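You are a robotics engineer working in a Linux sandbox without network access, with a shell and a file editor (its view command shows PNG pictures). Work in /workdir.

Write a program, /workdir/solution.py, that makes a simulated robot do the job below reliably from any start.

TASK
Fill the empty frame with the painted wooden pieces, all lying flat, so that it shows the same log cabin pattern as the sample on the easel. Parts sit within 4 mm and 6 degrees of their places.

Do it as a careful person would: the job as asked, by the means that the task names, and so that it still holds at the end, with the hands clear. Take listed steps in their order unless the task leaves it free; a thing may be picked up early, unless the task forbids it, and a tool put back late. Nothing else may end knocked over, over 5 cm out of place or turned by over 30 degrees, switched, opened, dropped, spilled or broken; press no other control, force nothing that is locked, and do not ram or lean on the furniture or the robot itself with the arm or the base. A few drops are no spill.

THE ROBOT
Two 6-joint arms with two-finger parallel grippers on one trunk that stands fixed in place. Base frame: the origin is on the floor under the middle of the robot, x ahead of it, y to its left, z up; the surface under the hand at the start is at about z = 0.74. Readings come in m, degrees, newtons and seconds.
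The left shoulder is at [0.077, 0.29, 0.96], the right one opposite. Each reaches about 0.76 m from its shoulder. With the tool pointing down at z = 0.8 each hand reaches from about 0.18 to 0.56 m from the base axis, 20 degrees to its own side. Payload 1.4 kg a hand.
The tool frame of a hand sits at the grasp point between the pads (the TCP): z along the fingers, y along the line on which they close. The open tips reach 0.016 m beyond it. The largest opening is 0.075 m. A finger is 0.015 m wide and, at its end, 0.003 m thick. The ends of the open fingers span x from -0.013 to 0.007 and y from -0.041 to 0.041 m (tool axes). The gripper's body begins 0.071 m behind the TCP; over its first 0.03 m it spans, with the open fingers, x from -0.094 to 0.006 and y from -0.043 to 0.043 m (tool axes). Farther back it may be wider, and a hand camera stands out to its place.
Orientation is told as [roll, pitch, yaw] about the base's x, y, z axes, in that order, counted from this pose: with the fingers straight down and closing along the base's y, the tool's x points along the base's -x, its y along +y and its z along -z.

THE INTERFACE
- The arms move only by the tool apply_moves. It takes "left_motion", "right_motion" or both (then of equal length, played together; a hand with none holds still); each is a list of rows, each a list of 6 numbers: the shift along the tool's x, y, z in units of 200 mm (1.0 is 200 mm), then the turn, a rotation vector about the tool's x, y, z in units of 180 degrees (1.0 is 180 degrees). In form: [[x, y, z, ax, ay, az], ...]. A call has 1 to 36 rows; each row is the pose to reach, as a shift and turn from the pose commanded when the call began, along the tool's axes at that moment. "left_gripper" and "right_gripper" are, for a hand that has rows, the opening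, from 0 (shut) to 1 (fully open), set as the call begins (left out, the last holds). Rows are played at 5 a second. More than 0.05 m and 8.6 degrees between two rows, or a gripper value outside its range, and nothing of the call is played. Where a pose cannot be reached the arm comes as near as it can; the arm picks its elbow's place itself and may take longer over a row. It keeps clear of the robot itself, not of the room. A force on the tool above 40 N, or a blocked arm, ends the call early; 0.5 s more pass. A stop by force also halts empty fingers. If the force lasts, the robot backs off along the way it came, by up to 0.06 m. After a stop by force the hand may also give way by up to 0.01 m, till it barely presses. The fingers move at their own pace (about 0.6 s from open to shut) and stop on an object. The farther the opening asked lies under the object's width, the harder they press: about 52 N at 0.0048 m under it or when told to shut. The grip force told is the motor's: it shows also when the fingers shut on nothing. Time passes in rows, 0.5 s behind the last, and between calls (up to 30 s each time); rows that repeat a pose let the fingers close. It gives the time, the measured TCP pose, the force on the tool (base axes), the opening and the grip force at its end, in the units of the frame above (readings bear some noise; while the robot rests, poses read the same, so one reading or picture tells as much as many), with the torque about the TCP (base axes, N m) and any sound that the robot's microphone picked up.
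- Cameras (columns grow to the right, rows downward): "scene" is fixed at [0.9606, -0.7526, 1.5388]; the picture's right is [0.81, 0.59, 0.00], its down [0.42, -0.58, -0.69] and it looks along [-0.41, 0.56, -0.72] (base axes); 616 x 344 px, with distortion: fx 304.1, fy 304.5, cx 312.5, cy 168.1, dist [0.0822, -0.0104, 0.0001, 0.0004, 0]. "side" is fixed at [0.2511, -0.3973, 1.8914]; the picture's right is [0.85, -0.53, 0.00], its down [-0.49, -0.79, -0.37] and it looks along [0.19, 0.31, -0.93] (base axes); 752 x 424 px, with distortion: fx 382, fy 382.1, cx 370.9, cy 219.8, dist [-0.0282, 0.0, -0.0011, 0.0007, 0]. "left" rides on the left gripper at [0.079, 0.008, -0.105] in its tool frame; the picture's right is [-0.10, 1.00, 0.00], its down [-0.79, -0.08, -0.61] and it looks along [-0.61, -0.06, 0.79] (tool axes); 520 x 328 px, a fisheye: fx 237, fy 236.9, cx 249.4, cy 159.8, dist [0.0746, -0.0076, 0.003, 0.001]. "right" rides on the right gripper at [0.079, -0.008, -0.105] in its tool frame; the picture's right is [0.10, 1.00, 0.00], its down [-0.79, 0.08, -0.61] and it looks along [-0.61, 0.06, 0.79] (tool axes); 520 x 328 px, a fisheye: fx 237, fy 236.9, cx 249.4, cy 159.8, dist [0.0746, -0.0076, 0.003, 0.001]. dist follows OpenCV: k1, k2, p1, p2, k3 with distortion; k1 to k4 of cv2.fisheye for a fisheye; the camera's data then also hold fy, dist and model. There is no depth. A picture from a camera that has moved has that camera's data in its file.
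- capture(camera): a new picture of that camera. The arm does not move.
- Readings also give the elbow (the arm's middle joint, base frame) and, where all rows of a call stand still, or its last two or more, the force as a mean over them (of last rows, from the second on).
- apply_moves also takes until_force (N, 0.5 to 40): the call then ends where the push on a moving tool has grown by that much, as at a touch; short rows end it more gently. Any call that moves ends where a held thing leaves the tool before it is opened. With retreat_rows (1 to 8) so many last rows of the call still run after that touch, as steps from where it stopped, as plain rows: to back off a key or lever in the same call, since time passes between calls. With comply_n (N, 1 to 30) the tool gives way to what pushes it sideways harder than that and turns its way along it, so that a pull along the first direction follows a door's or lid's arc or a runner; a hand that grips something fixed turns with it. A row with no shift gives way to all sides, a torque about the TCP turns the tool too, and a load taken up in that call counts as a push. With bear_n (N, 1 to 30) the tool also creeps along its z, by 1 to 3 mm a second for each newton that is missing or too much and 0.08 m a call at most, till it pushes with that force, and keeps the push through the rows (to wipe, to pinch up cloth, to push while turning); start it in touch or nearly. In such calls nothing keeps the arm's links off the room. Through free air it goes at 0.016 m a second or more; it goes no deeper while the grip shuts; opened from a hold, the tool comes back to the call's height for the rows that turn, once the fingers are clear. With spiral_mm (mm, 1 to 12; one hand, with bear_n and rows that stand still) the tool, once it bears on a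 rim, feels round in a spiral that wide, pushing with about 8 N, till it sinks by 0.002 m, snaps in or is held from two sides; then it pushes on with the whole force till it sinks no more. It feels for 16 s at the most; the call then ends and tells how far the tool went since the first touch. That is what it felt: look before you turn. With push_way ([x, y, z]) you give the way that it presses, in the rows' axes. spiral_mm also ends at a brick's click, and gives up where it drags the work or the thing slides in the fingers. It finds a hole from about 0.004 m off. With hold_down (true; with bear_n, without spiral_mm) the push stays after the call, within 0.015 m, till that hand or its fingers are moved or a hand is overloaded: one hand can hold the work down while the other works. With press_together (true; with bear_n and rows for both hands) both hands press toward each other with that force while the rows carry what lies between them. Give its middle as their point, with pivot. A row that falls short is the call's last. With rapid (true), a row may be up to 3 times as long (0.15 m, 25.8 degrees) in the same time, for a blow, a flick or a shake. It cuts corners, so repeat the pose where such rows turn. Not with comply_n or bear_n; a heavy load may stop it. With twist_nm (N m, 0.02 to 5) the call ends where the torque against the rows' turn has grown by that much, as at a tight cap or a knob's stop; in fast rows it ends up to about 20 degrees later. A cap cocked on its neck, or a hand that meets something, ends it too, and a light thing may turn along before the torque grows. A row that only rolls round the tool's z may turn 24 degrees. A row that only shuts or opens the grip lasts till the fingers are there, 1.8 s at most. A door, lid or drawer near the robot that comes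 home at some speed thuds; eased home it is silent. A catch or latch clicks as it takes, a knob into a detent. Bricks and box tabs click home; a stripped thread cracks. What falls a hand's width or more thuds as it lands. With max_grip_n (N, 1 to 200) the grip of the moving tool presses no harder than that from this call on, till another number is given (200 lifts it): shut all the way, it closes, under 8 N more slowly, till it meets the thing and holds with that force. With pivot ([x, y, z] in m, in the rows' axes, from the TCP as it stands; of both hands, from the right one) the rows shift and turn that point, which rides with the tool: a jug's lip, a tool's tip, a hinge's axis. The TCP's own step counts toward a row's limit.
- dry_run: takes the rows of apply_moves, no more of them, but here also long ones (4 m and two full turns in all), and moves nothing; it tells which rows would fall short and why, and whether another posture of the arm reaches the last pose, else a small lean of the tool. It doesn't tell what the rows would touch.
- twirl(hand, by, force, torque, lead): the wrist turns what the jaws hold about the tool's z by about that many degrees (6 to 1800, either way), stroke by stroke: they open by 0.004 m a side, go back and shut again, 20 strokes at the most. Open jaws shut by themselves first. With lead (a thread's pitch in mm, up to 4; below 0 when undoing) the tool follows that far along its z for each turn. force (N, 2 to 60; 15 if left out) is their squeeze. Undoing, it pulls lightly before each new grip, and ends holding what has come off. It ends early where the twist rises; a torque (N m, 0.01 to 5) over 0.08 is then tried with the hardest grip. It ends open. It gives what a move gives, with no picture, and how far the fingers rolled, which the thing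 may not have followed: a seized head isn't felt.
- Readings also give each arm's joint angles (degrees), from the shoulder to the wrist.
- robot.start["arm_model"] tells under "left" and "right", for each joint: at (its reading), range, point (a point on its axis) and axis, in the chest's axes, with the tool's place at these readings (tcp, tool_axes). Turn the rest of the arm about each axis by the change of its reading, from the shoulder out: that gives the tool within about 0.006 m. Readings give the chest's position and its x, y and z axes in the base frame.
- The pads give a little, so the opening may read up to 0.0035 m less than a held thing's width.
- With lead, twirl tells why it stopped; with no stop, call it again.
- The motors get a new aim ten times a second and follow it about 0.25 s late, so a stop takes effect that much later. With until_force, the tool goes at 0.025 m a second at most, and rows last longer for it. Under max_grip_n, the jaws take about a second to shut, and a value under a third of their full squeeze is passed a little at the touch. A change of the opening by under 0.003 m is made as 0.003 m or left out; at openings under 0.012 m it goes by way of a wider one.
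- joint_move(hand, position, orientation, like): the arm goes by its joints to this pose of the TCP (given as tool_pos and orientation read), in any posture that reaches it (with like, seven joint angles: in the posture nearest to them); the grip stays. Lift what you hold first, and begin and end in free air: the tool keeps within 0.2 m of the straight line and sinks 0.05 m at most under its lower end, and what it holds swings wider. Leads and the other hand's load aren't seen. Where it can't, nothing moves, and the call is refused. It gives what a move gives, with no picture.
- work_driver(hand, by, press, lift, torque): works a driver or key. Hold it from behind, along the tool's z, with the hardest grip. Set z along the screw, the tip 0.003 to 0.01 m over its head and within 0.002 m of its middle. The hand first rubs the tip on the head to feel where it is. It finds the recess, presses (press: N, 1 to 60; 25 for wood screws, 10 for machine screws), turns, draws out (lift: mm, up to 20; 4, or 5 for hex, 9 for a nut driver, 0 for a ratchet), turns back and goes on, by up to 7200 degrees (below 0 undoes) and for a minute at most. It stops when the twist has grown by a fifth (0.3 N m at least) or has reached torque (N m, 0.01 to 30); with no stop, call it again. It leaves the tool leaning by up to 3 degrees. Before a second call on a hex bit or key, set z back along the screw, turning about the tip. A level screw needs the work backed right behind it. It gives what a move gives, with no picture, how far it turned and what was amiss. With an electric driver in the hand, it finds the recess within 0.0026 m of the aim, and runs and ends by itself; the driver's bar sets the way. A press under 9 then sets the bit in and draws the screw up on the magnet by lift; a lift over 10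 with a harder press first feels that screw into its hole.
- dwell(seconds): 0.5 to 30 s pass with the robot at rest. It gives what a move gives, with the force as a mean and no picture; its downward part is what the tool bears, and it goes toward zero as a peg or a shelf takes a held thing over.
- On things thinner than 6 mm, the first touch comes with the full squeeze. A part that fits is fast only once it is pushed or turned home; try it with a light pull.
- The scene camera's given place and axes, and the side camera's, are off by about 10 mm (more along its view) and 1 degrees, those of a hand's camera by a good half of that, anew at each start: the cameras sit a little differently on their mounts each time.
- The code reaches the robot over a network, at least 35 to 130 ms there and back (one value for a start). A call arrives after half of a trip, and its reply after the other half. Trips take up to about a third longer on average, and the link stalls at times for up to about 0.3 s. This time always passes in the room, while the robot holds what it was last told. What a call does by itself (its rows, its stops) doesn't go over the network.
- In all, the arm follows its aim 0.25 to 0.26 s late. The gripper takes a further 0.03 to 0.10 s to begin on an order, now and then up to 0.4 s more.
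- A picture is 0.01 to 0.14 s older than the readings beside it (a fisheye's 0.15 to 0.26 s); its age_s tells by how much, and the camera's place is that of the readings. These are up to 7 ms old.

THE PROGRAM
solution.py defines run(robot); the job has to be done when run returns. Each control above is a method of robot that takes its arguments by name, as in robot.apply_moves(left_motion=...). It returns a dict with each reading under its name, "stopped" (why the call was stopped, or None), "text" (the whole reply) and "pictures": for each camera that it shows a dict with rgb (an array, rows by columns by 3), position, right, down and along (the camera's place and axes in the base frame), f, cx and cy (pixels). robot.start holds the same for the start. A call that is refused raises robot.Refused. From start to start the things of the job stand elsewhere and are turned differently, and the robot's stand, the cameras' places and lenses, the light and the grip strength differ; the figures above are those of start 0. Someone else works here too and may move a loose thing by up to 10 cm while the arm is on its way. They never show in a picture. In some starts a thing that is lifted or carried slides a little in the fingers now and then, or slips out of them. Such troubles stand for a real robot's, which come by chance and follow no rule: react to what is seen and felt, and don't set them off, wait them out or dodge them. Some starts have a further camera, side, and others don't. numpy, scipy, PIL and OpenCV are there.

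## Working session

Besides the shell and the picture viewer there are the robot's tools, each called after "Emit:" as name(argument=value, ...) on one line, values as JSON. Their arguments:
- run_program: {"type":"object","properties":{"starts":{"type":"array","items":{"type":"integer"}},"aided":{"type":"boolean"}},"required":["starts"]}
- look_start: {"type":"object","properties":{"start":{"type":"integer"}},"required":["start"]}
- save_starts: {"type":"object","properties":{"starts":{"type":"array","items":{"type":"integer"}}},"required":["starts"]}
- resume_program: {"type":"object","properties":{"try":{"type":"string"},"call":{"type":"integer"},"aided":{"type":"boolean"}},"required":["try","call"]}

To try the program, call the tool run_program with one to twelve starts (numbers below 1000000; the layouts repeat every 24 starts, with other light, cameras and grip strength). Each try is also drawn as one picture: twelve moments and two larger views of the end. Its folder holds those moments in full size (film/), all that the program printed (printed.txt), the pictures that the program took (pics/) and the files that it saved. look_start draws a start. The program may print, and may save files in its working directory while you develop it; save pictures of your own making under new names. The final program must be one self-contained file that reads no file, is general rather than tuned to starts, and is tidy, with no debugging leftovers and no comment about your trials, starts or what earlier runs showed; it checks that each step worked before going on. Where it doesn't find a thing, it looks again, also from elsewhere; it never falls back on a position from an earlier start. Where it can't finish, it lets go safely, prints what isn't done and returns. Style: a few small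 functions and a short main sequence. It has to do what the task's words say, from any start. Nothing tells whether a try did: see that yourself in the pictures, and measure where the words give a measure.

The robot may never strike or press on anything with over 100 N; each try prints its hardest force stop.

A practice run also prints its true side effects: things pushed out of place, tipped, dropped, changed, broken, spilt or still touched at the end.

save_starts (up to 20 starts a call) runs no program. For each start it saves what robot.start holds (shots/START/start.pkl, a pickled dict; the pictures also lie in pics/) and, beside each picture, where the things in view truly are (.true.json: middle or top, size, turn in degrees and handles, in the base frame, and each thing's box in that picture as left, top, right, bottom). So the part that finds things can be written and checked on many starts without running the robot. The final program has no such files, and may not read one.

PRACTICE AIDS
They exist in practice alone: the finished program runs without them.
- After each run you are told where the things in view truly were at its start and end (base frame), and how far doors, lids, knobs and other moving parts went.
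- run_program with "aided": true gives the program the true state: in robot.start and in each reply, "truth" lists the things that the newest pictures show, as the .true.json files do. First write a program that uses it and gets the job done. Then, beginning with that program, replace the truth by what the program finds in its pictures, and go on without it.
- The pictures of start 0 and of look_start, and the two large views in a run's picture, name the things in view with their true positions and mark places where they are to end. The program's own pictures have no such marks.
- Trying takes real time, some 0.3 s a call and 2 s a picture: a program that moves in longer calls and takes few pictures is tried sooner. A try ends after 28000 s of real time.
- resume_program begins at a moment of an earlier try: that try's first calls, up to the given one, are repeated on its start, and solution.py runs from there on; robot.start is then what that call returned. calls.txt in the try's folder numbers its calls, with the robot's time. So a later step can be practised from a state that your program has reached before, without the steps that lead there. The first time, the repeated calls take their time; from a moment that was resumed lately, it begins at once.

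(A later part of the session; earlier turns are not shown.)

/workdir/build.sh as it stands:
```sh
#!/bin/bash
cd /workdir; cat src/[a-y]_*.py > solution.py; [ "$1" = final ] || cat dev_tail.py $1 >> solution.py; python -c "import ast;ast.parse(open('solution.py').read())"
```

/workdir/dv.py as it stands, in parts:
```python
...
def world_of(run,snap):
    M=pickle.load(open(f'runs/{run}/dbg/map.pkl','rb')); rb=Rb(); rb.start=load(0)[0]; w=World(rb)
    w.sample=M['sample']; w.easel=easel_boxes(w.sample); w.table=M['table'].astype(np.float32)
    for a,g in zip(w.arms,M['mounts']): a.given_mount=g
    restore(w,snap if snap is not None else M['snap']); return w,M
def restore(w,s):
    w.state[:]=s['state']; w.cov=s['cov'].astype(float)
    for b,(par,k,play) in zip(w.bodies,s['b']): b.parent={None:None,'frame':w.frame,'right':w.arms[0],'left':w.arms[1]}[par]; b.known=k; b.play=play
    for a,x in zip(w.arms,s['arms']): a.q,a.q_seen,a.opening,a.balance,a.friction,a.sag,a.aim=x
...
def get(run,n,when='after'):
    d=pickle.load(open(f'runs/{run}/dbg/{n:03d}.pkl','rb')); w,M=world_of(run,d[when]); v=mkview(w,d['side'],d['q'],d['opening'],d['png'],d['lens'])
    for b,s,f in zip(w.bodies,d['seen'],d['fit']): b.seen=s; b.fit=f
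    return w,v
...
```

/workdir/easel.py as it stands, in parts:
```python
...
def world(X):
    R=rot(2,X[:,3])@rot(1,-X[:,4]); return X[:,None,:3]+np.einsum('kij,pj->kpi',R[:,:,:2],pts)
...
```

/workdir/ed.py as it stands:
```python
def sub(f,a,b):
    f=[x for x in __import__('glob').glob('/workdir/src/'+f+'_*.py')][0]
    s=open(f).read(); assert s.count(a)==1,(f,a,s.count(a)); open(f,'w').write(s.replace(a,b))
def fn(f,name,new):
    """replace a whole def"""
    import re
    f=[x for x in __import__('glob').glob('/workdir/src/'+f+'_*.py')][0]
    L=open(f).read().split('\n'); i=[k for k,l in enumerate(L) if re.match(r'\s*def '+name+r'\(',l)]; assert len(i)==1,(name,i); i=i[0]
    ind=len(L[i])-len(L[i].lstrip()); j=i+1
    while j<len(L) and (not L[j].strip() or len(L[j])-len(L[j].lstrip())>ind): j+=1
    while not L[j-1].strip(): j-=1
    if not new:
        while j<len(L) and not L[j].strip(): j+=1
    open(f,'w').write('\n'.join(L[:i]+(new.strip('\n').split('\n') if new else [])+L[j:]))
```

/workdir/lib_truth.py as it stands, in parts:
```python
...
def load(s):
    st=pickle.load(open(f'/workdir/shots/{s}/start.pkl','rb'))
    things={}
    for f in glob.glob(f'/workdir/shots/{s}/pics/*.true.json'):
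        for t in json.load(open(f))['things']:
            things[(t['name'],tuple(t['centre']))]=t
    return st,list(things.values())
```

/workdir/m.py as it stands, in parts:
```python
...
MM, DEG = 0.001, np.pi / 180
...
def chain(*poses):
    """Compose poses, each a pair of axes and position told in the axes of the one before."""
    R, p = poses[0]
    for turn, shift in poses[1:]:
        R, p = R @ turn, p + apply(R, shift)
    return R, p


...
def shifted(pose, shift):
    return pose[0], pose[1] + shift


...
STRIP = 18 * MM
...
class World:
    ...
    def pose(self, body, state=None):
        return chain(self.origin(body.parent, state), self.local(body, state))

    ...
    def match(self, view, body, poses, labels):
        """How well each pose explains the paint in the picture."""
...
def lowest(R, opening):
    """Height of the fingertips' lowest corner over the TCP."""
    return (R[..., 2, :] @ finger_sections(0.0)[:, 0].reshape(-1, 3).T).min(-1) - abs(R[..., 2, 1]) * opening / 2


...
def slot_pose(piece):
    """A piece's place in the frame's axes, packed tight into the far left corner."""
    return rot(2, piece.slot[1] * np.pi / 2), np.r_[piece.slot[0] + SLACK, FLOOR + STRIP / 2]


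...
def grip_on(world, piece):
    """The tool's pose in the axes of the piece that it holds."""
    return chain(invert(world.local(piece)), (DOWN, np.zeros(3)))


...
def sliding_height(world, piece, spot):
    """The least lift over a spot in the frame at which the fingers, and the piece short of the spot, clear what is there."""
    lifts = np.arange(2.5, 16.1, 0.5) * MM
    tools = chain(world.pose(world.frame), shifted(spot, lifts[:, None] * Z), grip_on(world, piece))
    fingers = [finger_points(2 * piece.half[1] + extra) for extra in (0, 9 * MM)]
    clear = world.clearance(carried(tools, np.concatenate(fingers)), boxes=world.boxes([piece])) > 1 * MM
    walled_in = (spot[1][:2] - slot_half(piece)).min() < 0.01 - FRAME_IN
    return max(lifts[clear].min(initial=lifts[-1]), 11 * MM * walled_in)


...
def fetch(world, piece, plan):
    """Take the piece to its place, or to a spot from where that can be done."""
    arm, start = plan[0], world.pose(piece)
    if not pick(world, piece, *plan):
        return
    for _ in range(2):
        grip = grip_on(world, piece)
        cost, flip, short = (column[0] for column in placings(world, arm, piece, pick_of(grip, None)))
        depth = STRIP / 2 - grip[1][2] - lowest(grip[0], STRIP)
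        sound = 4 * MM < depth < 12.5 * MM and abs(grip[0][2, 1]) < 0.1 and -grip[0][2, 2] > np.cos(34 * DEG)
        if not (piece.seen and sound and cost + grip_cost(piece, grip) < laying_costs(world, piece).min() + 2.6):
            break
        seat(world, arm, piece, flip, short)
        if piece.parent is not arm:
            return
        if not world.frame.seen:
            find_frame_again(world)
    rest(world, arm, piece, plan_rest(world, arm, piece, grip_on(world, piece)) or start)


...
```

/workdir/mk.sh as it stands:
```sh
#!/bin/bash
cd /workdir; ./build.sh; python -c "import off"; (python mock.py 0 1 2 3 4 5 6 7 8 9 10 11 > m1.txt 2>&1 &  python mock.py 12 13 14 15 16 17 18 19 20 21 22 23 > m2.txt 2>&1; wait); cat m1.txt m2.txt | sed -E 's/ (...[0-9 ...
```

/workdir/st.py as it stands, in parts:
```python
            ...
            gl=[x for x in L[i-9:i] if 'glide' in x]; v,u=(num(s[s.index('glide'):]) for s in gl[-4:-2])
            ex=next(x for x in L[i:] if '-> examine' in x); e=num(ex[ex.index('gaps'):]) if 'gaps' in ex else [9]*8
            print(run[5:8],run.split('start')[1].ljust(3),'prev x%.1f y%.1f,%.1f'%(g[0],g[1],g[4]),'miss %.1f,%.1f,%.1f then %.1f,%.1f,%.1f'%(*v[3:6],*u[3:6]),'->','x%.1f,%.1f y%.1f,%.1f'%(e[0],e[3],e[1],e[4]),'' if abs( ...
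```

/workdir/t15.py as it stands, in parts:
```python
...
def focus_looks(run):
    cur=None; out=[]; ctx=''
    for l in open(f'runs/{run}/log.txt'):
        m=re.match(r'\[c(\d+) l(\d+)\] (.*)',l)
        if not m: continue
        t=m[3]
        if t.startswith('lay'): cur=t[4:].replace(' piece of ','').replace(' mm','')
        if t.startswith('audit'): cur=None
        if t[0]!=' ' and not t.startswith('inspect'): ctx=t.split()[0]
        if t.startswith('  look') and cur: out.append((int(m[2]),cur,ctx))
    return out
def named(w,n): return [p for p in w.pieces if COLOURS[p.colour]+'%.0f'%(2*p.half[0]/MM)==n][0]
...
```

```bash
cd /workdir && export OMP_NUM_THREADS=1 OPENBLAS_NUM_THREADS=1 && cat > t30.py <<'E'
from dv import *
import re
from t15 import named
rows=[]
vec=lambda s:[np.array(x.split(),float) for x in re.findall(r'\[([-\d. e]+)\]',s)]
for run in sorted(glob.glob('runs/03[123]_*')):
    run=run[5:]; w,M=world_of(run,None); L=[re.match(r'\[c(\d+) l(\d+)\] (.*)',l) for l in open(f'runs/{run}/log.txt')]; L=[m for m in L if m]
    for i,m in enumerate(L):
        if not (m[3].startswith('seat') and m[3].endswith('short 0')): continue
        name=m[3].split(None,2)[2].replace(' piece of ','').split(' mm')[0]
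        j=next(k for k in range(i,len(L)) if L[k][3].startswith(' -> seat'))
        if 'gaps' not in L[j][3] or name=='teal180': continue
        G=[k for k in range(i,j) if L[k][3].startswith('    glide')]
        up=[k for k in G if abs(vec(L[k][3])[0]-[0,0,18]).max()<.1]
        if not up: continue
        G=[k for k in G if k<up[0]]; last2=name in('teal162','cream162'); G=G[:-1] if last2 else G
        g1,g0=vec(L[G[-1]][3]),vec(L[G[-2]][3]); n=int(L[G[-1]][2])
        d=pickle.load(open(f'runs/{run}/dbg/{n:03d}.pkl','rb')); restore(w,d['after']); p=named(w,name)
        if p.parent not in w.arms: continue
        turn,place=slot_pose(p); fl=max(p.flips,key=lambda f:np.trace((w.pose(w.frame)[0]@turn@f).T@w.pose(p)[0]))
        sl=sliding_height(w,p,(turn@fl,place)); gp=grip_on(w,p); depth=STRIP/2-gp[1][2]-lowest(gp[0],STRIP)
        k=next((k for k in range(j,min(j+12,len(L))) if L[k][3].startswith(' -> examine') and 'gaps' in L[k][3]),j)
        if any(L[q][3].startswith(('push','pick')) for q in range(j,k)): k=j
        ga=vec(L[k][3])[0].reshape(2,3); Rf=w.pose(w.frame)[0]; close=abs((Rf.T@w.pose(w.frame)[0]@turn@fl@gp[0])[:2,1]).argmax()
        rows.append((run,name,sl/MM,depth/MM,g0[1][2],g1[1][2],(Rf.T@g1[1])[close],ga[:,close].mean(),-ga[:,2].min(),(sl-depth)/MM))
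pickle.dump(rows,open('seats.pkl','wb'))
E
timeout 560 python t30.py; python - <<'E'
import pickle,numpy as np
rows=pickle.load(open('/workdir/seats.pkl','rb')); A=np.array([r[2:] for r in rows]); nm=np.array([r[1] for r in rows]); print(len(A))
cl=A[:,7]+np.minimum(A[:,2],A[:,3])
for lo,hi in ((-9,-1.5),(-1.5,-.5),(-.5,.5),(.5,1.5),(1.5,2.5),(2.5,9)):
    s=(cl>=lo)&(cl<hi)&(A[:,0]>5); print(lo,hi,s.sum(),'gap',A[s,5].mean().round(1),'>2.5:',(A[s,5]>2.5).mean().round(2),'miss',A[s,4].mean().round(1),'high',(A[s,6]>4).mean().round(2))
for r in sorted((r for r in rows if r[1]=='teal162'),key=lambda r:r[9]+min(r[4],r[5])): print(r[0],np.round(r[2:],1))
E
```

```text
449
-9 -1.5 13 gap 3.1 >2.5: 0.77 miss -2.7 high 0.0
-1.5 -0.5 60 gap 2.2 >2.5: 0.55 miss -2.6 high 0.05
-0.5 0.5 134 gap 0.9 >2.5: 0.17 miss -1.8 high 0.05
0.5 1.5 156 gap 0.3 >2.5: 0.06 miss -1.3 high 0.01
1.5 2.5 58 gap 0.1 >2.5: 0.0 miss -1.3 high 0.0
2.5 9 14 gap 0.9 >2.5: 0.07 miss -1.7 high 0.14
032_start87 [11.   9.6 -2.1 -3.2 -4.9  2.   0.1  1.4]
032_start78 [12.  11.1 -2.3 -1.4 -3.4  1.6  0.1  0.9]
032_start80 [11.   9.  -3.  -2.4 -1.9  0.6 -0.   2. ]
032_start93 [14.5 13.1 -0.4 -2.  -3.8  2.8  6.1  1.4]
033_start117 [12.  10.7 -1.5 -1.9 -3.8  2.8  4.4  1.3]
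032_start92 [12.  10.9 -0.7 -1.6 -4.6  1.6  6.5  1.1]
033_start98 [11.   9.8  0.2 -1.7 -3.9  1.4  5.9  1.2]
033_start109 [11.   8.  -0.3 -3.4 -4.9  1.8  7.   3. ]
033_start111 [11.   9.3 -0.6 -2.1 -4.5  2.2  5.5  1.7]
032_start83 [11.   9.6 -1.7 -1.1 -3.1 -0.   0.1  1.4]
033_start99 [14.5 13.3 -0.3 -1.3 -2.7  3.6  7.4  1.2]
032_start88 [11.5 10.2  1.1 -1.2 -3.2  0.4  0.1  1.3]
032_start73 [13.5 12.1 -1.2 -0.8 -4.2  2.   6.5  1.4]
032_start82 [11.   9.  -1.7  0.4 -2.5  1.   0.   2. ]
033_start103 [13.  11.6 -0.4 -1.  -5.5  2.2  6.   1.4]
032_start96 [11.   9.  -1.  -1.5 -4.4  2.6  5.9  2. ]
031_start50 [11.   9.8  0.6 -0.6 -2.6  0.9  0.1  1.2]
031_start54 [11.   9.3 -1.1 -0.7 -3.1  0.8  0.   1.7]
033_start87 [11.   9.2 -1.1 -0.5 -2.3  0.2  0.1  1.8]
031_start72 [11.   8.6 -0.1 -1.6 -2.8  0.8  0.   2.4]
033_start108 [11.   8.6 -0.6 -1.5 -3.1  0.   0.1  2.4]
033_start101 [11.   9.4  0.6 -0.1 -1.6  0.8  0.   1.6]
031_start61 [11.   8.3 -1.  -1.1 -2.7  0.1  0.2  2.7]
032_start81 [11.5 10.2  1.4  0.3 -4.1  0.6 -0.   1.3]
031_start57 [11.   8.1  0.2 -1.2 -3.   0.4  0.1  2.9]
031_start63 [11.   7.2 -1.9 -1.3 -2.8  0.5  0.   3.8]
032_start76 [11.   8.6  0.3 -0.4 -3.3  0.7  0.   2.4]
033_start113 [11.   7.1 -1.5 -1.5 -1.6  0.4  0.1  3.9]
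031_start69 [11.   7.5 -0.5  0.4 -2.4  0.8 -0.   3.5]
033_start110 [11.   7.1 -0.4 -0.3 -3.2  0.1  0.   3.9]
033_start69 [11.   6.1  0.9 -1.1 -0.9  1.4 -0.   4.9]
```

```bash
cd /workdir && python - <<'E'
import pickle,numpy as np
rows=pickle.load(open('/workdir/seats.pkl','rb')); A=np.array([r[2:] for r in rows])
print('depth',np.percentile(A[:,1],[0,5,25,50,75,90,95,100]).round(1),'zmiss',np.percentile(A[:,3],[0,5,25,50,75,95,100]).round(1),np.percentile(A[:,2],[0,5,25,50,75,95,100]).round(1),(A[:,0]<=5).sum())
for r in rows:
    if r[3]>11.3 or (r[8]>4 and r[1]!='teal162'): print(r[0],r[1],np.round(r[2:],1))
E
```

```text
depth [ 4.5  6.7  7.8  8.7  9.5 10.2 10.8 17.6] zmiss [-4.1 -2.4 -1.2 -0.6  0.   0.9  4.2] [-3.  -1.7 -0.8 -0.2  0.5  1.5  3.2] 14
031_start54 yellow90 [16.  17.6 -0.8 -1.6 -2.2  5.6  0.  -1.6]
031_start54 pink126 [ 8.5  7.2  2.8  4.2  0.3  3.4 16.   1.3]
031_start63 green54 [13.5 12.1 -1.4 -0.5 -2.9  3.8 -0.   1.4]
031_start69 blue108 [13.5 12.2 -0.4 -1.3 -2.1  0.4  0.   1.3]
032_start73 teal162 [13.5 12.1 -1.2 -0.8 -4.2  2.   6.5  1.4]
032_start80 yellow90 [16.  14.6 -0.3  0.5 -2.4  3.5  0.   1.4]
032_start87 pink108 [10.5  9.4  3.2  3.9 -1.7 -0.  15.2  1.1]
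032_start93 teal162 [14.5 13.1 -0.4 -2.  -3.8  2.8  6.1  1.4]
033_start101 cream144 [ 2.5 11.4 -0.3  0.6 -0.6 -0.   0.1 -8.9]
033_start101 white36 [13.  11.6  0.6 -0.7 -1.4 -0.2 -0.   1.4]
033_start103 white36 [13.5 12.2 -0.6 -0.4 -3.1  3.6  0.   1.3]
033_start103 red36 [ 8.5  7.1  0.4 -0.9  0.1 -1.7  4.9  1.4]
033_start103 yellow90 [16.  16.4 -1.3  0.2 -4.9  4.9  0.1 -0.4]
033_start103 purple126 [12.5 11.5 -0.1  0.4 -1.  -0.2  0.   1. ]
033_start103 teal162 [13.  11.6 -0.4 -1.  -5.5  2.2  6.   1.4]
033_start109 pink108 [13.  12.1 -2.3 -0.3 -4.7  5.1 -0.   0.9]
033_start87 blue90 [12.5 11.3 -1.8 -2.  -4.   4.2 -0.   1.2]
033_start99 teal162 [14.5 13.3 -0.3 -1.3 -2.7  3.6  7.4  1.2]
```

```bash
cd /workdir && export OMP_NUM_THREADS=1 OPENBLAS_NUM_THREADS=1 && python - <<'E'
from ed import *
sub('h','''    lifts = np.arange(2.5, 16.1, 0.5) * MM
    tools = chain(world.pose(world.frame), shifted(spot, lifts[:, None] * Z), grip_on(world, piece))
''','''    lifts, sinking = np.arange(2.5, 15.6, 0.5) * MM, 1.5 * MM
    tools = chain(world.pose(world.frame), shifted(spot, (lifts[:, None] - sinking) * Z), grip_on(world, piece))
''')
sub('h','sound = 4 * MM < depth < 12.5 * MM','sound = 4 * MM < depth < 11.8 * MM')
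E
timeout 570 ./mk.sh | cut -c1-140; ./build.sh; rm -rf src_bak_r034; cp -r src src_bak_r034
```

```text
0 t1028 cpu10 cre144:~-40/0RS pin108:~40/17RS tea162:~-50/0RS
1 t1206 cpu20 tea180:~0/-22RS cre144:RS110nnn pin108:S90nnn yel72:S70nn whi36:S50nn tea162:~0/-12S
2 t1128 cpu17 cre144:S50nn pur144:~-20/11RS pin108:S30n red36:~0/50R<4>S gre54:~0/12RS
3 t888 cpu11 red36:~-0/-40RS tea162:~-20/-11S
4 t961 cpu8 red36:~0/30S
5 t977 cpu11 pin108:~-50/8RS gre72:~-50/0RS red36:~0/30S whi54:~10/-12RS cre162:~-40/0RSn
6 t1343 cpu19 cre144:(52)d~40/9RS70nn pur144:~-50/0RS pin108:~-40/0RS40n yel72:RS20n yel90:(44)d~-20/-11RS
7 t1186 cpu16 cre144:S50nn pin108:RS30n whi36:~50/0RS blu90:(60)d~-30/19S
8 t1207 cpu24 cre144:S100nnn pin108:S90nnn blu108:~50/0RS yel72:S40n whi36:RS20n pur126:~40/17RS
9 t1279 cpu23 tea180:~-40/-17RS cre144:S100nnn pin108:~0/-12RS60nn blu108:(52)d~40/9RS yel72:~10/-12S70nn whi36:~10/12RS30n
10 t885 cpu11 pin108:~30/19<2>S
11 t1239 cpu23 cre144:S90nnn pin108:RS60nn yel72:S50nn whi36:RS30n red36:~-0/-40RS whi54:(44)dS cre162:~-40/0RSn
12 t1088 cpu15 cre144:S50nn pin108:S40n blu108:~40/0RS gre72:~10/-12RS red36:~-0/-20S yel90:~0/-12RS
13 t1029 cpu15 cre144:S50nn pur126:(44)d~-40/0RS
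14 t1247 cpu19 cre144:RS70nn pur144:~-10/-12RS pin108:S60nn yel72:RS40n whi36:S20n yel90:~-20/-11RS
15 t947 cpu11 cre144:~50/-8RS gre72:(60)d~-50/0RS red36:~-0/-30S whi54:~-40/0RS gre54:(44)dS blu90:~-50/14RS
16 t1248 cpu15 cre144:S80nn pin108:~40/9RS60nn yel72:S40n gre72:~-10/-12RS whi36:~-50/0RS20n pur126:~-40/0RS
17 t1052 cpu11 cre144:S40n pin126:~20/11RS tea162:~0/-12S
18 t1043 cpu13 blu108:~-10/-12RS whi36:(52)d~-50/-8RS red36:~0/40RS whi54:~0/-22S
19 t997 cpu13 cre144:~-50/-8RS30n gre72:~-50/0RS
20 t1375 cpu28 cre144:S130nnnn pin108:S110nnn yel72:RS90nnn whi36:~-50/0RS80nn
21 t881 cpu11 blu108:~0/12S red36:~-0/-20S tea162:~-20/-11S
22 t1048 cpu11 blu90:~-20/-21S pin126:~-0/-22RS
23 t1144 cpu14 tea180:<-10>RS red36:~-0/-50RS whi54:~50/0RS tea162:~-40/0RS
```

Emit:
run_program(starts=[123,141,127,121,120,122,135,140,114,115,118,119])

```text
start 123: the program ran to its end; ended at 872 s after 523 calls; force stops 0; side effects: none; picture: runs/034_start123/film.png
truly, at the start (base frame, m): empty frame middle [0.381, -0.044, 0.747], turned -92.0 degrees; red wooden square middle [0.671, 0.177, 0.749], turned 91.0 degrees; white wooden strip middle [0.446, -0.353, 0.749], turned -56.0 degrees; white wooden strip middle [0.557, -0.144, 0.749], turned 26.0 degrees; green wooden strip middle [0.395, 0.431, 0.749], turned -94.0 degrees; green wooden strip middle [0.488, 0.407, 0.749], turned -27.0 degrees; yellow wooden strip middle [0.376, 0.138, 0.749], turned 57.0 degrees; yellow wooden strip middle [0.693, -0.266, 0.749], turned 30.0 degrees; blue wooden strip middle [0.528, 0.321, 0.749], turned 37.0 degrees; blue wooden strip middle [0.456, -0.261, 0.749], turned -177.0 degrees; pink wooden strip middle [0.687, -0.178, 0.749], turned 178.0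 degrees; pink wooden strip middle [0.461, -0.521, 0.749], turned 22.0 degrees; purple wooden strip middle [0.511, 0.213, 0.749], turned -15.0 degrees; purple wooden strip middle [0.328, -0.27, 0.749], turned -60.0 degrees; cream wooden strip middle [0.319, 0.253, 0.749], turned 144.0 degrees; cream wooden strip middle [0.475, -0.2, 0.749], turned -8.0 degrees
truly, at the end (base frame, m): empty frame middle [0.381, -0.044, 0.747], turned -92.0 degrees; red wooden square middle [0.382, -0.042, 0.755], turned 88.0 degrees; white wooden strip middle [0.409, -0.043, 0.755], turned 88.0 degrees; white wooden strip middle [0.391, -0.07, 0.755], turned -2.0 degrees; green wooden strip middle [0.355, -0.051, 0.755], turned 88.0 degrees; green wooden strip middle [0.384, -0.015, 0.755], turned -2.0 degrees; yellow wooden strip middle [0.428, -0.044, 0.755], turned -92.0 degrees; yellow wooden strip middle [0.39, -0.088, 0.755], turned -2.0 degrees; blue wooden strip middle [0.337, -0.05, 0.755], turned -92.0 degrees; blue wooden strip middle [0.384, 0.003, 0.755], turned 178.0 degrees; pink wooden strip middle [0.446, -0.044, 0.755], turned -92.0 degrees; pink wooden strip middle [0.389, -0.106, 0.755], turned -2.0 degrees; purple wooden strip middle [0.319, -0.049, 0.755], turned -92.0 degrees; purple wooden strip middle [0.384, 0.02, 0.755], turned -2.0 degrees; cream wooden strip middle [0.463, -0.045, 0.755], turned 88.0 degrees; cream wooden strip middle [0.389, -0.124, 0.755], turned -2.0 degrees

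start 141: the program ran to its end; ended at 2116 s after 975 calls; force stops 0; side effects: none; picture: runs/034_start141/film.png
truly, at the start (base frame, m): empty frame middle [0.405, -0.079, 0.747], turned -3.0 degrees; red wooden square middle [0.601, -0.176, 0.749], turned 117.0 degrees; white wooden strip middle [0.459, -0.227, 0.749], turned 157.0 degrees; white wooden strip middle [0.532, 0.177, 0.749], turned -64.0 degrees; green wooden strip middle [0.57, 0.384, 0.749], turned 160.0 degrees; green wooden strip middle [0.543, 0.273, 0.749], turned -169.0 degrees; yellow wooden strip middle [0.62, 0.072, 0.749], turned 160.0 degrees; yellow wooden strip middle [0.235, -0.301, 0.749], turned -65.0 degrees; blue wooden strip middle [0.657, 0.194, 0.749], turned -1.0 degrees; blue wooden strip middle [0.623, -0.331, 0.749], turned -76.0 degrees; pink wooden strip middle [0.451, -0.373, 0.749], turned 10.0 degrees; pink wooden strip middle [0.297, -0.612, 0.749], turned -159.0 degrees; purple wooden strip middle [0.361, 0.122, 0.749], turned 70.0 degrees; purple wooden strip middle [0.484, -0.447, 0.749], turned 9.0 degrees; cream wooden strip middle [0.324, 0.37, 0.749], turned -154.0 degrees; cream wooden strip middle [0.367, -0.309, 0.749], turned 13.0 degrees
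truly, at the end (base frame, m): empty frame middle [0.406, -0.076, 0.747], turned -4.0 degrees; red wooden square middle [0.407, -0.075, 0.755], turned 86.0 degrees; white wooden strip middle [0.435, -0.076, 0.755], turned -94.0 degrees; white wooden strip middle [0.414, -0.102, 0.755], turned -4.0 degrees; green wooden strip middle [0.379, -0.082, 0.755], turned 86.0 degrees; green wooden strip middle [0.408, -0.048, 0.755], turned 176.0 degrees; yellow wooden strip middle [0.452, -0.078, 0.755], turned 86.0 degrees; yellow wooden strip middle [0.413, -0.12, 0.755], turned -4.0 degrees; blue wooden strip middle [0.361, -0.081, 0.755], turned -94.0 degrees; blue wooden strip middle [0.41, -0.03, 0.755], turned 176.0 degrees; pink wooden strip middle [0.47, -0.079, 0.755], turned 86.0 degrees; pink wooden strip middle [0.412, -0.138, 0.755], turned 176.0 degrees; purple wooden strip middle [0.343, -0.079, 0.755], turned 86.0 degrees; purple wooden strip middle [0.41, -0.012, 0.755], turned -4.0 degrees; cream wooden strip middle [0.488, -0.08, 0.755], turned -94.0 degrees; cream wooden strip middle [0.406, -0.156, 0.755], turned -4.0 degrees
Not done: the purple piece of 126 mm is not in its place.
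Not done: the cream piece of 162 mm is not in its place.
Not done: the teal piece of 162 mm is not in its place.

start 127: the program ran to its end; ended at 1258 s after 680 calls; force stops 0; side effects: none; picture: runs/034_start127/film.png
truly, at the start (base frame, m): empty frame middle [0.536, 0.061, 0.747], turned -88.0 degrees; red wooden square middle [0.533, 0.313, 0.749], turned -68.0 degrees; white wooden strip middle [0.712, -0.351, 0.749], turned -22.0 degrees; white wooden strip middle [0.418, 0.223, 0.749], turned -4.0 degrees; green wooden strip middle [0.445, 0.304, 0.749], turned 5.0 degrees; green wooden strip middle [0.39, 0.396, 0.749], turned 83.0 degrees; yellow wooden strip middle [0.29, 0.247, 0.749], turned -60.0 degrees; yellow wooden strip middle [0.22, -0.02, 0.749], turned -180.0 degrees; blue wooden strip middle [0.766, 0.254, 0.749], turned -123.0 degrees; blue wooden strip middle [0.5, -0.505, 0.749], turned 146.0 degrees; pink wooden strip middle [0.311, -0.36, 0.749], turned -109.0 degrees; pink wooden strip middle [0.461, -0.412, 0.749], turned 2.0 degrees; purple wooden strip middle [0.616, 0.474, 0.749], turned -159.0 degrees; purple wooden strip middle [0.636, -0.274, 0.749], turned 178.0 degrees; cream wooden strip middle [0.388, 0.517, 0.749], turned -14.0 degrees; cream wooden strip middle [0.462, -0.2, 0.749], turned 35.0 degrees
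truly, at the end (base frame, m): empty frame middle [0.537, 0.062, 0.747], turned -88.0 degrees; red wooden square middle [0.538, 0.063, 0.755], turned 2.0 degrees; white wooden strip middle [0.565, 0.064, 0.755], turned 92.0 degrees; white wooden strip middle [0.548, 0.036, 0.755], turned 2.0 degrees; green wooden strip middle [0.512, 0.053, 0.755], turned -88.0 degrees; green wooden strip middle [0.537, 0.09, 0.755], turned 2.0 degrees; yellow wooden strip middle [0.583, 0.065, 0.755], turned 92.0 degrees; yellow wooden strip middle [0.549, 0.018, 0.755], turned -178.0 degrees; blue wooden strip middle [0.493, 0.053, 0.755], turned 92.0 degrees; blue wooden strip middle [0.536, 0.108, 0.755], turned 2.0 degrees; pink wooden strip middle [0.601, 0.065, 0.755], turned 92.0 degrees; pink wooden strip middle [0.549, 0.0, 0.755], turned 2.0 degrees; purple wooden strip middle [0.475, 0.052, 0.755], turned 92.0 degrees; purple wooden strip middle [0.536, 0.126, 0.755], turned 2.0 degrees; cream wooden strip middle [0.619, 0.066, 0.755], turned -88.0 degrees; cream wooden strip middle [0.55, -0.017, 0.755], turned 2.0 degrees

start 121: the program ran to its end; ended at 1344 s after 753 calls; force stops 0; side effects: none; picture: runs/034_start121/film.png
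truly, at the start (base frame, m): empty frame middle [0.569, -0.139, 0.747], turned 11.0 degrees; red wooden square middle [0.31, 0.06, 0.749], turned -125.0 degrees; white wooden strip middle [0.322, -0.182, 0.749], turned -141.0 degrees; white wooden strip middle [0.566, 0.069, 0.749], turned -141.0 degrees; green wooden strip middle [0.313, 0.2, 0.749], turned -22.0 degrees; green wooden strip middle [0.499, 0.038, 0.749], turned -98.0 degrees; yellow wooden strip middle [0.372, 0.119, 0.749], turned -83.0 degrees; yellow wooden strip middle [0.449, -0.612, 0.749], turned -85.0 degrees; blue wooden strip middle [0.375, -0.052, 0.749], turned -119.0 degrees; blue wooden strip middle [0.665, -0.357, 0.749], turned 155.0 degrees; pink wooden strip middle [0.33, -0.3, 0.749], turned -69.0 degrees; pink wooden strip middle [0.323, -0.503, 0.749], turned 113.0 degrees; purple wooden strip middle [0.507, 0.351, 0.749], turned -57.0 degrees; purple wooden strip middle [0.476, -0.434, 0.749], turned 0.0 degrees; cream wooden strip middle [0.506, 0.193, 0.749], turned 138.0 degrees; cream wooden strip middle [0.464, -0.334, 0.749], turned 35.0 degrees
truly, at the end (base frame, m): empty frame middle [0.576, -0.136, 0.747], turned 10.0 degrees; red wooden square middle [0.577, -0.134, 0.755], turned -170.0 degrees; white wooden strip middle [0.604, -0.129, 0.755], turned 100.0 degrees; white wooden strip middle [0.591, -0.159, 0.755], turned -170.0 degrees; green wooden strip middle [0.552, -0.147, 0.755], turned -80.0 degrees; green wooden strip middle [0.572, -0.107, 0.755], turned -170.0 degrees; yellow wooden strip middle [0.621, -0.126, 0.755], turned -80.0 degrees; yellow wooden strip middle [0.594, -0.177, 0.755], turned 10.0 degrees; blue wooden strip middle [0.534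, -0.151, 0.755], turned -80.0 degrees; blue wooden strip middle [0.569, -0.09, 0.755], turned -170.0 degrees; pink wooden strip middle [0.639, -0.123, 0.755], turned 100.0 degrees; pink wooden strip middle [0.597, -0.195, 0.755], turned -170.0 degrees; purple wooden strip middle [0.517, -0.154, 0.755], turned -80.0 degrees; purple wooden strip middle [0.566, -0.072, 0.755], turned 10.0 degrees; cream wooden strip middle [0.656, -0.121, 0.755], turned 100.0 degrees; cream wooden strip middle [0.6, -0.213, 0.755], turned 10.0 degrees

start 120: the program ran to its end; ended at 990 s after 570 calls; force stops 0; side effects: none; picture: runs/034_start120/film.png
truly, at the start (base frame, m): empty frame middle [0.483, -0.151, 0.747], turned 179.0 degrees; red wooden square middle [0.427, 0.007, 0.749], turned -127.0 degrees; white wooden strip middle [0.558, -0.508, 0.749], turned -44.0 degrees; white wooden strip middle [0.505, 0.035, 0.749], turned -19.0 degrees; green wooden strip middle [0.294, 0.014, 0.749], turned 48.0 degrees; green wooden strip middle [0.46, 0.349, 0.749], turned -97.0 degrees; yellow wooden strip middle [0.327, 0.178, 0.749], turned -20.0 degrees; yellow wooden strip middle [0.526, -0.399, 0.749], turned -106.0 degrees; blue wooden strip middle [0.605, 0.385, 0.749], turned 80.0 degrees; blue wooden strip middle [0.424, -0.347, 0.749], turned 69.0 degrees; pink wooden strip middle [0.691, -0.086, 0.749], turned -43.0 degrees; pink wooden strip middle [0.547, -0.611, 0.749], turned 128.0 degrees; purple wooden strip middle [0.548, 0.163, 0.749], turned 116.0 degrees; purple wooden strip middle [0.692, -0.181, 0.749], turned -9.0 degrees; cream wooden strip middle [0.69, 0.155, 0.749], turned -153.0 degrees; cream wooden strip middle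 [0.57, -0.3, 0.749], turned -6.0 degrees
truly, at the end (base frame, m): empty frame middle [0.484, -0.151, 0.747], turned 179.0 degrees; red wooden square middle [0.486, -0.149, 0.755], turned -91.0 degrees; white wooden strip middle [0.512, -0.149, 0.755], turned 89.0 degrees; white wooden strip middle [0.494, -0.176, 0.755], turned -2.0 degrees; green wooden strip middle [0.458, -0.157, 0.755], turned 88.0 degrees; green wooden strip middle [0.486, -0.122, 0.755], turned -1.0 degrees; yellow wooden strip middle [0.53, -0.15, 0.755], turned -91.0 degrees; yellow wooden strip middle [0.493, -0.194, 0.755], turned 178.0 degrees; blue wooden strip middle [0.44, -0.157, 0.755], turned -92.0 degrees; blue wooden strip middle [0.486, -0.104, 0.755], turned -1.0 degrees; pink wooden strip middle [0.548, -0.151, 0.755], turned -91.0 degrees; pink wooden strip middle [0.492, -0.212, 0.755], turned 178.0 degrees; purple wooden strip middle [0.422, -0.156, 0.755], turned 88.0 degrees; purple wooden strip middle [0.487, -0.086, 0.755], turned -1.0 degrees; cream wooden strip middle [0.566, -0.151, 0.755], turned -91.0 degrees; cream wooden strip middle [0.492, -0.23, 0.755], turned -1.0 degrees

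start 122: the program ran to its end; ended at 1280 s after 945 calls; force stops 0; side effects: none; picture: runs/034_start122/film.png
truly, at the start (base frame, m): empty frame middle [0.529, 0.042, 0.747], turned -88.0 degrees; red wooden square middle [0.707, 0.439, 0.749], turned -52.0 degrees; white wooden strip middle [0.281, -0.157, 0.749], turned -87.0 degrees; white wooden strip middle [0.606, 0.289, 0.749], turned -19.0 degrees; green wooden strip middle [0.589, 0.504, 0.749], turned -64.0 degrees; green wooden strip middle [0.615, 0.437, 0.749], turned -8.0 degrees; yellow wooden strip middle [0.51, 0.334, 0.749], turned -158.0 degrees; yellow wooden strip middle [0.299, -0.271, 0.749], turned 139.0 degrees; blue wooden strip middle [0.359, 0.545, 0.749], turned -90.0 degrees; blue wooden strip middle [0.308, -0.05, 0.749], turned -18.0 degrees; pink wooden strip middle [0.286, 0.074, 0.749], turned 132.0 degrees; pink wooden strip middle [0.581, -0.418, 0.749], turned -36.0 degrees; purple wooden strip middle [0.27, 0.31, 0.749], turned -108.0 degrees; purple wooden strip middle [0.644, -0.231, 0.749], turned -110.0 degrees; cream wooden strip middle [0.455, 0.45, 0.749], turned 119.0 degrees; cream wooden strip middle [0.47, -0.162, 0.749], turned -45.0 degrees
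truly, at the end (base frame, m): empty frame middle [0.529, 0.042, 0.747], turned -88.0 degrees; red wooden square middle [0.707, 0.439, 0.749], turned -52.0 degrees; white wooden strip middle [0.281, -0.157, 0.749], turned -87.0 degrees; white wooden strip middle [0.606, 0.289, 0.749], turned -19.0 degrees; green wooden strip middle [0.589, 0.504, 0.749], turned -64.0 degrees; green wooden strip middle [0.615, 0.437, 0.749], turned -8.0 degrees; yellow wooden strip middle [0.51, 0.334, 0.749], turned -158.0 degrees; yellow wooden strip middle [0.299, -0.271, 0.749], turned 139.0 degrees; blue wooden strip middle [0.359, 0.545, 0.749], turned -90.0 degrees; blue wooden strip middle [0.308, -0.05, 0.749], turned -18.0 degrees; pink wooden strip middle [0.286, 0.074, 0.749], turned 132.0 degrees; pink wooden strip middle [0.581, -0.418, 0.749], turned -36.0 degrees; purple wooden strip middle [0.27, 0.31, 0.749], turned -108.0 degrees; purple wooden strip middle [0.644, -0.231, 0.749], turned -110.0 degrees; cream wooden strip middle [0.352, 0.117, 0.749], turned -70.0 degrees; cream wooden strip middle [0.47, -0.162, 0.749], turned -45.0 degrees
Not done: the cream piece of 144 mm is not in its place.
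Not done: the purple piece of 144 mm is not in its place.
Not done: the pink piece of 108 mm is not in its place.
Not done: the blue piece of 108 mm is not in its place.
Not done: the yellow piece of 72 mm is not in its place.
Not done: the green piece of 72 mm is not in its place.
Not done: the white piece of 36 mm is not in its place.
Not done: the red piece of 36 mm is not in its place.
Not done: the white piece of 54 mm is not in its place.
Not done: the green piece of 54 mm is not in its place.
Not done: the yellow piece of 90 mm is not in its place.
Not done: the blue piece of 90 mm is not in its place.
Not done: the pink piece of 126 mm is not in its place.
Not done: the purple piece of 126 mm is not in its place.
Not done: the cream piece of 162 mm is not in its place.
Not done: the teal piece of 162 mm is not in its place.

start 135: the program ran to its end; ended at 1004 s after 608 calls; force stops 0; side effects: none; picture: runs/034_start135/film.png
truly, at the start (base frame, m): empty frame middle [0.437, -0.395, 0.747], turned -134.0 degrees; red wooden square middle [0.617, -0.239, 0.749], turned 132.0 degrees; white wooden strip middle [0.312, -0.263, 0.749], turned 21.0 degrees; white wooden strip middle [0.623, -0.067, 0.749], turned 163.0 degrees; green wooden strip middle [0.718, -0.373, 0.749], turned -115.0 degrees; green wooden strip middle [0.762, -0.099, 0.749], turned -114.0 degrees; yellow wooden strip middle [0.493, -0.154, 0.749], turned -42.0 degrees; yellow wooden strip middle [0.389, -0.561, 0.749], turned 144.0 degrees; blue wooden strip middle [0.74, -0.041, 0.749], turned -124.0 degrees; blue wooden strip middle [0.132, -0.673, 0.749], turned 83.0 degrees; pink wooden strip middle [0.104, -0.485, 0.749], turned 27.0 degrees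; pink wooden strip middle [0.187, -0.806, 0.749], turned -84.0 degrees; purple wooden strip middle [0.363, -0.071, 0.749], turned 163.0 degrees; purple wooden strip middle [0.199, -0.556, 0.749], turned -61.0 degrees; cream wooden strip middle [0.763, -0.222, 0.749], turned 47.0 degrees; cream wooden strip middle [0.24, -0.496, 0.749], turned -42.0 degrees
truly, at the end (base frame, m): empty frame middle [0.437, -0.395, 0.747], turned -135.0 degrees; red wooden square middle [0.44, -0.395, 0.755], turned 45.0 degrees; white wooden strip middle [0.459, -0.414, 0.755], turned 45.0 degrees; white wooden strip middle [0.427, -0.42, 0.755], turned 135.0 degrees; green wooden strip middle [0.414, -0.383, 0.755], turned -135.0 degrees; green wooden strip middle [0.458, -0.376, 0.755], turned 136.0 degrees; yellow wooden strip middle [0.472, -0.426, 0.755], turned 45.0 degrees; yellow wooden strip middle [0.414, -0.433, 0.755], turned 136.0 degrees; blue wooden strip middle [0.401, -0.37, 0.755], turned -135.0 degrees; blue wooden strip middle [0.471, -0.363, 0.755], turned 136.0 degrees; pink wooden strip middle [0.484, -0.439, 0.755], turned -135.0 degrees; pink wooden strip middle [0.401, -0.446, 0.755], turned -45.0 degrees; purple wooden strip middle [0.388, -0.357, 0.755], turned -135.0 degrees; purple wooden strip middle [0.483, -0.35, 0.755], turned -45.0 degrees; cream wooden strip middle [0.497, -0.451, 0.755], turned 45.0 degrees; cream wooden strip middle [0.389, -0.458, 0.755], turned -45.0 degrees

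start 140: the program ran to its end; ended at 1302 s after 712 calls; force stops 0; side effects: none; picture: runs/034_start140/film.png
truly, at the start (base frame, m): empty frame middle [0.594, -0.075, 0.747], turned 94.0 degrees; red wooden square middle [0.522, 0.207, 0.749], turned -14.0 degrees; white wooden strip middle [0.606, -0.551, 0.749], turned -152.0 degrees; white wooden strip middle [0.508, 0.156, 0.749], turned -5.0 degrees; green wooden strip middle [0.593, 0.251, 0.749], turned -128.0 degrees; green wooden strip middle [0.519, 0.433, 0.749], turned -1.0 degrees; yellow wooden strip middle [0.49, 0.356, 0.749], turned 64.0 degrees; yellow wooden strip middle [0.354, -0.486, 0.749], turned -117.0 degrees; blue wooden strip middle [0.437, 0.186, 0.749], turned 105.0 degrees; blue wooden strip middle [0.404, -0.131, 0.749], turned -77.0 degrees; pink wooden strip middle [0.33, -0.367, 0.749], turned -129.0 degrees; pink wooden strip middle [0.486, -0.513, 0.749], turned -71.0 degrees; purple wooden strip middle [0.351, 0.074, 0.749], turned 113.0 degrees; purple wooden strip middle [0.395, -0.271, 0.749], turned -163.0 degrees; cream wooden strip middle [0.277, 0.239, 0.749], turned 100.0 degrees; cream wooden strip middle [0.572, -0.231, 0.749], turned 176.0 degrees
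truly, at the end (base frame, m): empty frame middle [0.594, -0.075, 0.747], turned 94.0 degrees; red wooden square middle [0.596, -0.073, 0.755], turned -176.0 degrees; white wooden strip middle [0.622, -0.071, 0.755], turned 94.0 degrees; white wooden strip middle [0.606, -0.099, 0.755], turned 4.0 degrees; green wooden strip middle [0.569, -0.083, 0.755], turned 94.0 degrees; green wooden strip middle [0.593, -0.046, 0.755], turned 4.0 degrees; yellow wooden strip middle [0.64, -0.07, 0.755], turned -86.0 degrees; yellow wooden strip middle [0.607, -0.117, 0.755], turned 4.0 degrees; blue wooden strip middle [0.551, -0.085, 0.755], turned 94.0 degrees; blue wooden strip middle [0.592, -0.028, 0.755], turned -176.0 degrees; pink wooden strip middle [0.658, -0.069, 0.755], turned 94.0 degrees; pink wooden strip middle [0.608, -0.135, 0.755], turned 4.0 degrees; purple wooden strip middle [0.533, -0.086, 0.755], turned -86.0 degrees; purple wooden strip middle [0.591, -0.01, 0.755], turned -176.0 degrees; cream wooden strip middle [0.676, -0.068, 0.755], turned 94.0 degrees; cream wooden strip middle [0.609, -0.154, 0.755], turned -176.0 degrees

start 114: the program ran to its end; ended at 989 s after 568 calls; force stops 0; side effects: none; picture: runs/034_start114/film.png
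truly, at the start (base frame, m): empty frame middle [0.455, -0.117, 0.747], turned 167.0 degrees; red wooden square middle [0.684, 0.107, 0.749], turned -104.0 degrees; white wooden strip middle [0.748, -0.288, 0.749], turned 121.0 degrees; white wooden strip middle [0.612, -0.094, 0.749], turned 107.0 degrees; green wooden strip middle [0.461, 0.251, 0.749], turned -9.0 degrees; green wooden strip middle [0.448, 0.128, 0.749], turned 121.0 degrees; yellow wooden strip middle [0.573, 0.237, 0.749], turned -54.0 degrees; yellow wooden strip middle [0.476, -0.48, 0.749], turned 10.0 degrees; blue wooden strip middle [0.56, 0.112, 0.749], turned 105.0 degrees; blue wooden strip middle [0.65, -0.306, 0.749], turned 104.0 degrees; pink wooden strip middle [0.286, -0.446, 0.749], turned -102.0 degrees; pink wooden strip middle [0.381, -0.619, 0.749], turned 120.0 degrees; purple wooden strip middle [0.448, 0.328, 0.749], turned 38.0 degrees; purple wooden strip middle [0.511, -0.41, 0.749], turned 13.0 degrees; cream wooden strip middle [0.269, 0.134, 0.749], turned -58.0 degrees; cream wooden strip middle [0.355, -0.32, 0.749], turned 180.0 degrees
truly, at the end (base frame, m): empty frame middle [0.455, -0.116, 0.747], turned 167.0 degrees; red wooden square middle [0.457, -0.114, 0.755], turned 77.0 degrees; white wooden strip middle [0.483, -0.12, 0.755], turned -103.0 degrees; white wooden strip middle [0.46, -0.143, 0.755], turned 167.0 degrees; green wooden strip middle [0.429, -0.118, 0.755], turned -103.0 degrees; green wooden strip middle [0.463, -0.088, 0.755], turned 167.0 degrees; yellow wooden strip middle [0.501, -0.124, 0.755], turned -103.0 degrees; yellow wooden strip middle [0.456, -0.16, 0.755], turned -13.0 degrees; blue wooden strip middle [0.411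, -0.114, 0.755], turned 77.0 degrees; blue wooden strip middle [0.467, -0.071, 0.755], turned -13.0 degrees; pink wooden strip middle [0.518, -0.128, 0.755], turned 77.0 degrees; pink wooden strip middle [0.452, -0.178, 0.755], turned 167.0 degrees; purple wooden strip middle [0.393, -0.11, 0.755], turned -103.0 degrees; purple wooden strip middle [0.47, -0.053, 0.755], turned -13.0 degrees; cream wooden strip middle [0.535, -0.133, 0.755], turned -103.0 degrees; cream wooden strip middle [0.447, -0.196, 0.755], turned 167.0 degrees

start 115: the program ran to its end; ended at 969 s after 547 calls; force stops 0; side effects: none; picture: runs/034_start115/film.png
truly, at the start (base frame, m): empty frame middle [0.51, -0.07, 0.747], turned -90.0 degrees; red wooden square middle [0.339, 0.101, 0.749], turned 43.0 degrees; white wooden strip middle [0.323, -0.103, 0.749], turned 170.0 degrees; white wooden strip middle [0.312, -0.189, 0.749], turned 50.0 degrees; green wooden strip middle [0.376, 0.426, 0.749], turned -68.0 degrees; green wooden strip middle [0.702, 0.319, 0.749], turned 141.0 degrees; yellow wooden strip middle [0.316, 0.204, 0.749], turned -100.0 degrees; yellow wooden strip middle [0.547, -0.422, 0.749], turned -158.0 degrees; blue wooden strip middle [0.469, 0.183, 0.749], turned -65.0 degrees; blue wooden strip middle [0.213, -0.285, 0.749], turned -117.0 degrees; pink wooden strip middle [0.328, 0.013, 0.749], turned -33.0 degrees; pink wooden strip middle [0.442, -0.51, 0.749], turned 18.0 degrees; purple wooden strip middle [0.499, 0.379, 0.749], turned -66.0 degrees; purple wooden strip middle [0.545, -0.328, 0.749], turned -148.0 degrees; cream wooden strip middle [0.729, 0.128, 0.749], turned 121.0 degrees; cream wooden strip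 middle [0.439, -0.247, 0.749], turned -1.0 degrees
truly, at the end (base frame, m): empty frame middle [0.51, -0.07, 0.747], turned -90.0 degrees; red wooden square middle [0.512, -0.069, 0.755], turned -90.0 degrees; white wooden strip middle [0.539, -0.069, 0.755], turned 90.0 degrees; white wooden strip middle [0.52, -0.096, 0.755], turned 0.0 degrees; green wooden strip middle [0.484, -0.077, 0.755], turned 90.0 degrees; green wooden strip middle [0.512, -0.042, 0.755], turned 0.0 degrees; yellow wooden strip middle [0.557, -0.068, 0.755], turned -90.0 degrees; yellow wooden strip middle [0.52, -0.114, 0.755], turned 180.0 degrees; blue wooden strip middle [0.466, -0.077, 0.755], turned -90.0 degrees; blue wooden strip middle [0.511, -0.023, 0.755], turned 0.0 degrees; pink wooden strip middle [0.574, -0.068, 0.755], turned -90.0 degrees; pink wooden strip middle [0.52, -0.131, 0.755], turned 0.0 degrees; purple wooden strip middle [0.448, -0.077, 0.755], turned -90.0 degrees; purple wooden strip middle [0.511, -0.005, 0.755], turned 180.0 degrees; cream wooden strip middle [0.592, -0.068, 0.755], turned 90.0 degrees; cream wooden strip middle [0.52, -0.149, 0.755], turned 0.0 degrees

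start 118: the program ran to its end; ended at 964 s after 553 calls; force stops 0; side effects: none; picture: runs/034_start118/film.png
truly, at the start (base frame, m): empty frame middle [0.524, -0.066, 0.747], turned -102.0 degrees; red wooden square middle [0.31, 0.337, 0.749], turned 71.0 degrees; white wooden strip middle [0.456, -0.257, 0.749], turned 138.0 degrees; white wooden strip middle [0.292, 0.041, 0.749], turned -119.0 degrees; green wooden strip middle [0.668, 0.32, 0.749], turned 16.0 degrees; green wooden strip middle [0.357, 0.419, 0.749], turned 26.0 degrees; yellow wooden strip middle [0.533, 0.477, 0.749], turned 175.0 degrees; yellow wooden strip middle [0.571, -0.481, 0.749], turned -167.0 degrees; blue wooden strip middle [0.686, 0.131, 0.749], turned 97.0 degrees; blue wooden strip middle [0.333, -0.193, 0.749], turned 156.0 degrees; pink wooden strip middle [0.328, -0.053, 0.749], turned 124.0 degrees; pink wooden strip middle [0.667, -0.29, 0.749], turned 88.0 degrees; purple wooden strip middle [0.388, 0.262, 0.749], turned 158.0 degrees; purple wooden strip middle [0.358, -0.497, 0.749], turned 145.0 degrees; cream wooden strip middle [0.485, 0.351, 0.749], turned -11.0 degrees; cream wooden strip middle [0.286, -0.284, 0.749], turned 158.0 degrees
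truly, at the end (base frame, m): empty frame middle [0.524, -0.066, 0.747], turned -103.0 degrees; red wooden square middle [0.526, -0.065, 0.755], turned -12.0 degrees; white wooden strip middle [0.553, -0.07, 0.755], turned -102.0 degrees; white wooden strip middle [0.529, -0.093, 0.755], turned 168.0 degrees; green wooden strip middle [0.498, -0.067, 0.755], turned -103.0 degrees; green wooden strip middle [0.532, -0.038, 0.755], turned -13.0 degrees; yellow wooden strip middle [0.57, -0.074, 0.755], turned 77.0 degrees; yellow wooden strip middle [0.525, -0.11, 0.755], turned 167.0 degrees; blue wooden strip middle [0.48, -0.063, 0.755], turned 77.0 degrees; blue wooden strip middle [0.536, -0.02, 0.755], turned 167.0 degrees; pink wooden strip middle [0.587, -0.078, 0.755], turned 77.0 degrees; pink wooden strip middle [0.521, -0.128, 0.755], turned -13.0 degrees; purple wooden strip middle [0.462, -0.06, 0.755], turned 77.0 degrees; purple wooden strip middle [0.539, -0.003, 0.755], turned 168.0 degrees; cream wooden strip middle [0.605, -0.082, 0.755], turned -103.0 degrees; cream wooden strip middle [0.517, -0.146, 0.755], turned 167.0 degrees

start 119: the program ran to its end; ended at 1022 s after 606 calls; force stops 0; side effects: none; picture: runs/034_start119/film.png
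truly, at the start (base frame, m): empty frame middle [0.514, -0.147, 0.747], turned -110.0 degrees; red wooden square middle [0.698, 0.181, 0.749], turned 57.0 degrees; white wooden strip middle [0.437, -0.432, 0.749], turned -46.0 degrees; white wooden strip middle [0.741, 0.114, 0.749], turned -7.0 degrees; green wooden strip middle [0.612, 0.166, 0.749], turned 164.0 degrees; green wooden strip middle [0.523, 0.366, 0.749], turned -49.0 degrees; yellow wooden strip middle [0.459, 0.385, 0.749], turned -99.0 degrees; yellow wooden strip middle [0.529, -0.452, 0.749], turned -4.0 degrees; blue wooden strip middle [0.351, 0.169, 0.749], turned -120.0 degrees; blue wooden strip middle [0.301, -0.16, 0.749], turned 29.0 degrees; pink wooden strip middle [0.434, -0.373, 0.749], turned -179.0 degrees; pink wooden strip middle [0.564, -0.587, 0.749], turned -17.0 degrees; purple wooden strip middle [0.527, 0.058, 0.749], turned 5.0 degrees; purple wooden strip middle [0.674, -0.345, 0.749], turned 172.0 degrees; cream wooden strip middle [0.487, 0.284, 0.749], turned -16.0 degrees; cream wooden strip middle [0.245, -0.434, 0.749], turned -136.0 degrees
truly, at the end (base frame, m): empty frame middle [0.514, -0.147, 0.747], turned -110.0 degrees; red wooden square middle [0.516, -0.146, 0.755], turned 160.0 degrees; white wooden strip middle [0.541, -0.155, 0.755], turned 70.0 degrees; white wooden strip middle [0.515, -0.174, 0.755], turned 160.0 degrees; green wooden strip middle [0.488, -0.145, 0.755], turned 70.0 degrees; green wooden strip middle [0.525, -0.12, 0.755], turned -20.0 degrees; yellow wooden strip middle [0.558, -0.161, 0.755], turned 70.0 degrees; yellow wooden strip middle [0.509, -0.191, 0.755], turned -20.0 degrees; blue wooden strip middle [0.471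, -0.139, 0.755], turned -110.0 degrees; blue wooden strip middle [0.531, -0.103, 0.755], turned -20.0 degrees; pink wooden strip middle [0.575, -0.167, 0.755], turned -110.0 degrees; pink wooden strip middle [0.503, -0.208, 0.755], turned -20.0 degrees; purple wooden strip middle [0.454, -0.132, 0.755], turned 70.0 degrees; purple wooden strip middle [0.537, -0.087, 0.755], turned 160.0 degrees; cream wooden strip middle [0.592, -0.173, 0.755], turned -110.0 degrees; cream wooden strip middle [0.496, -0.225, 0.755], turned 160.0 degrees
```

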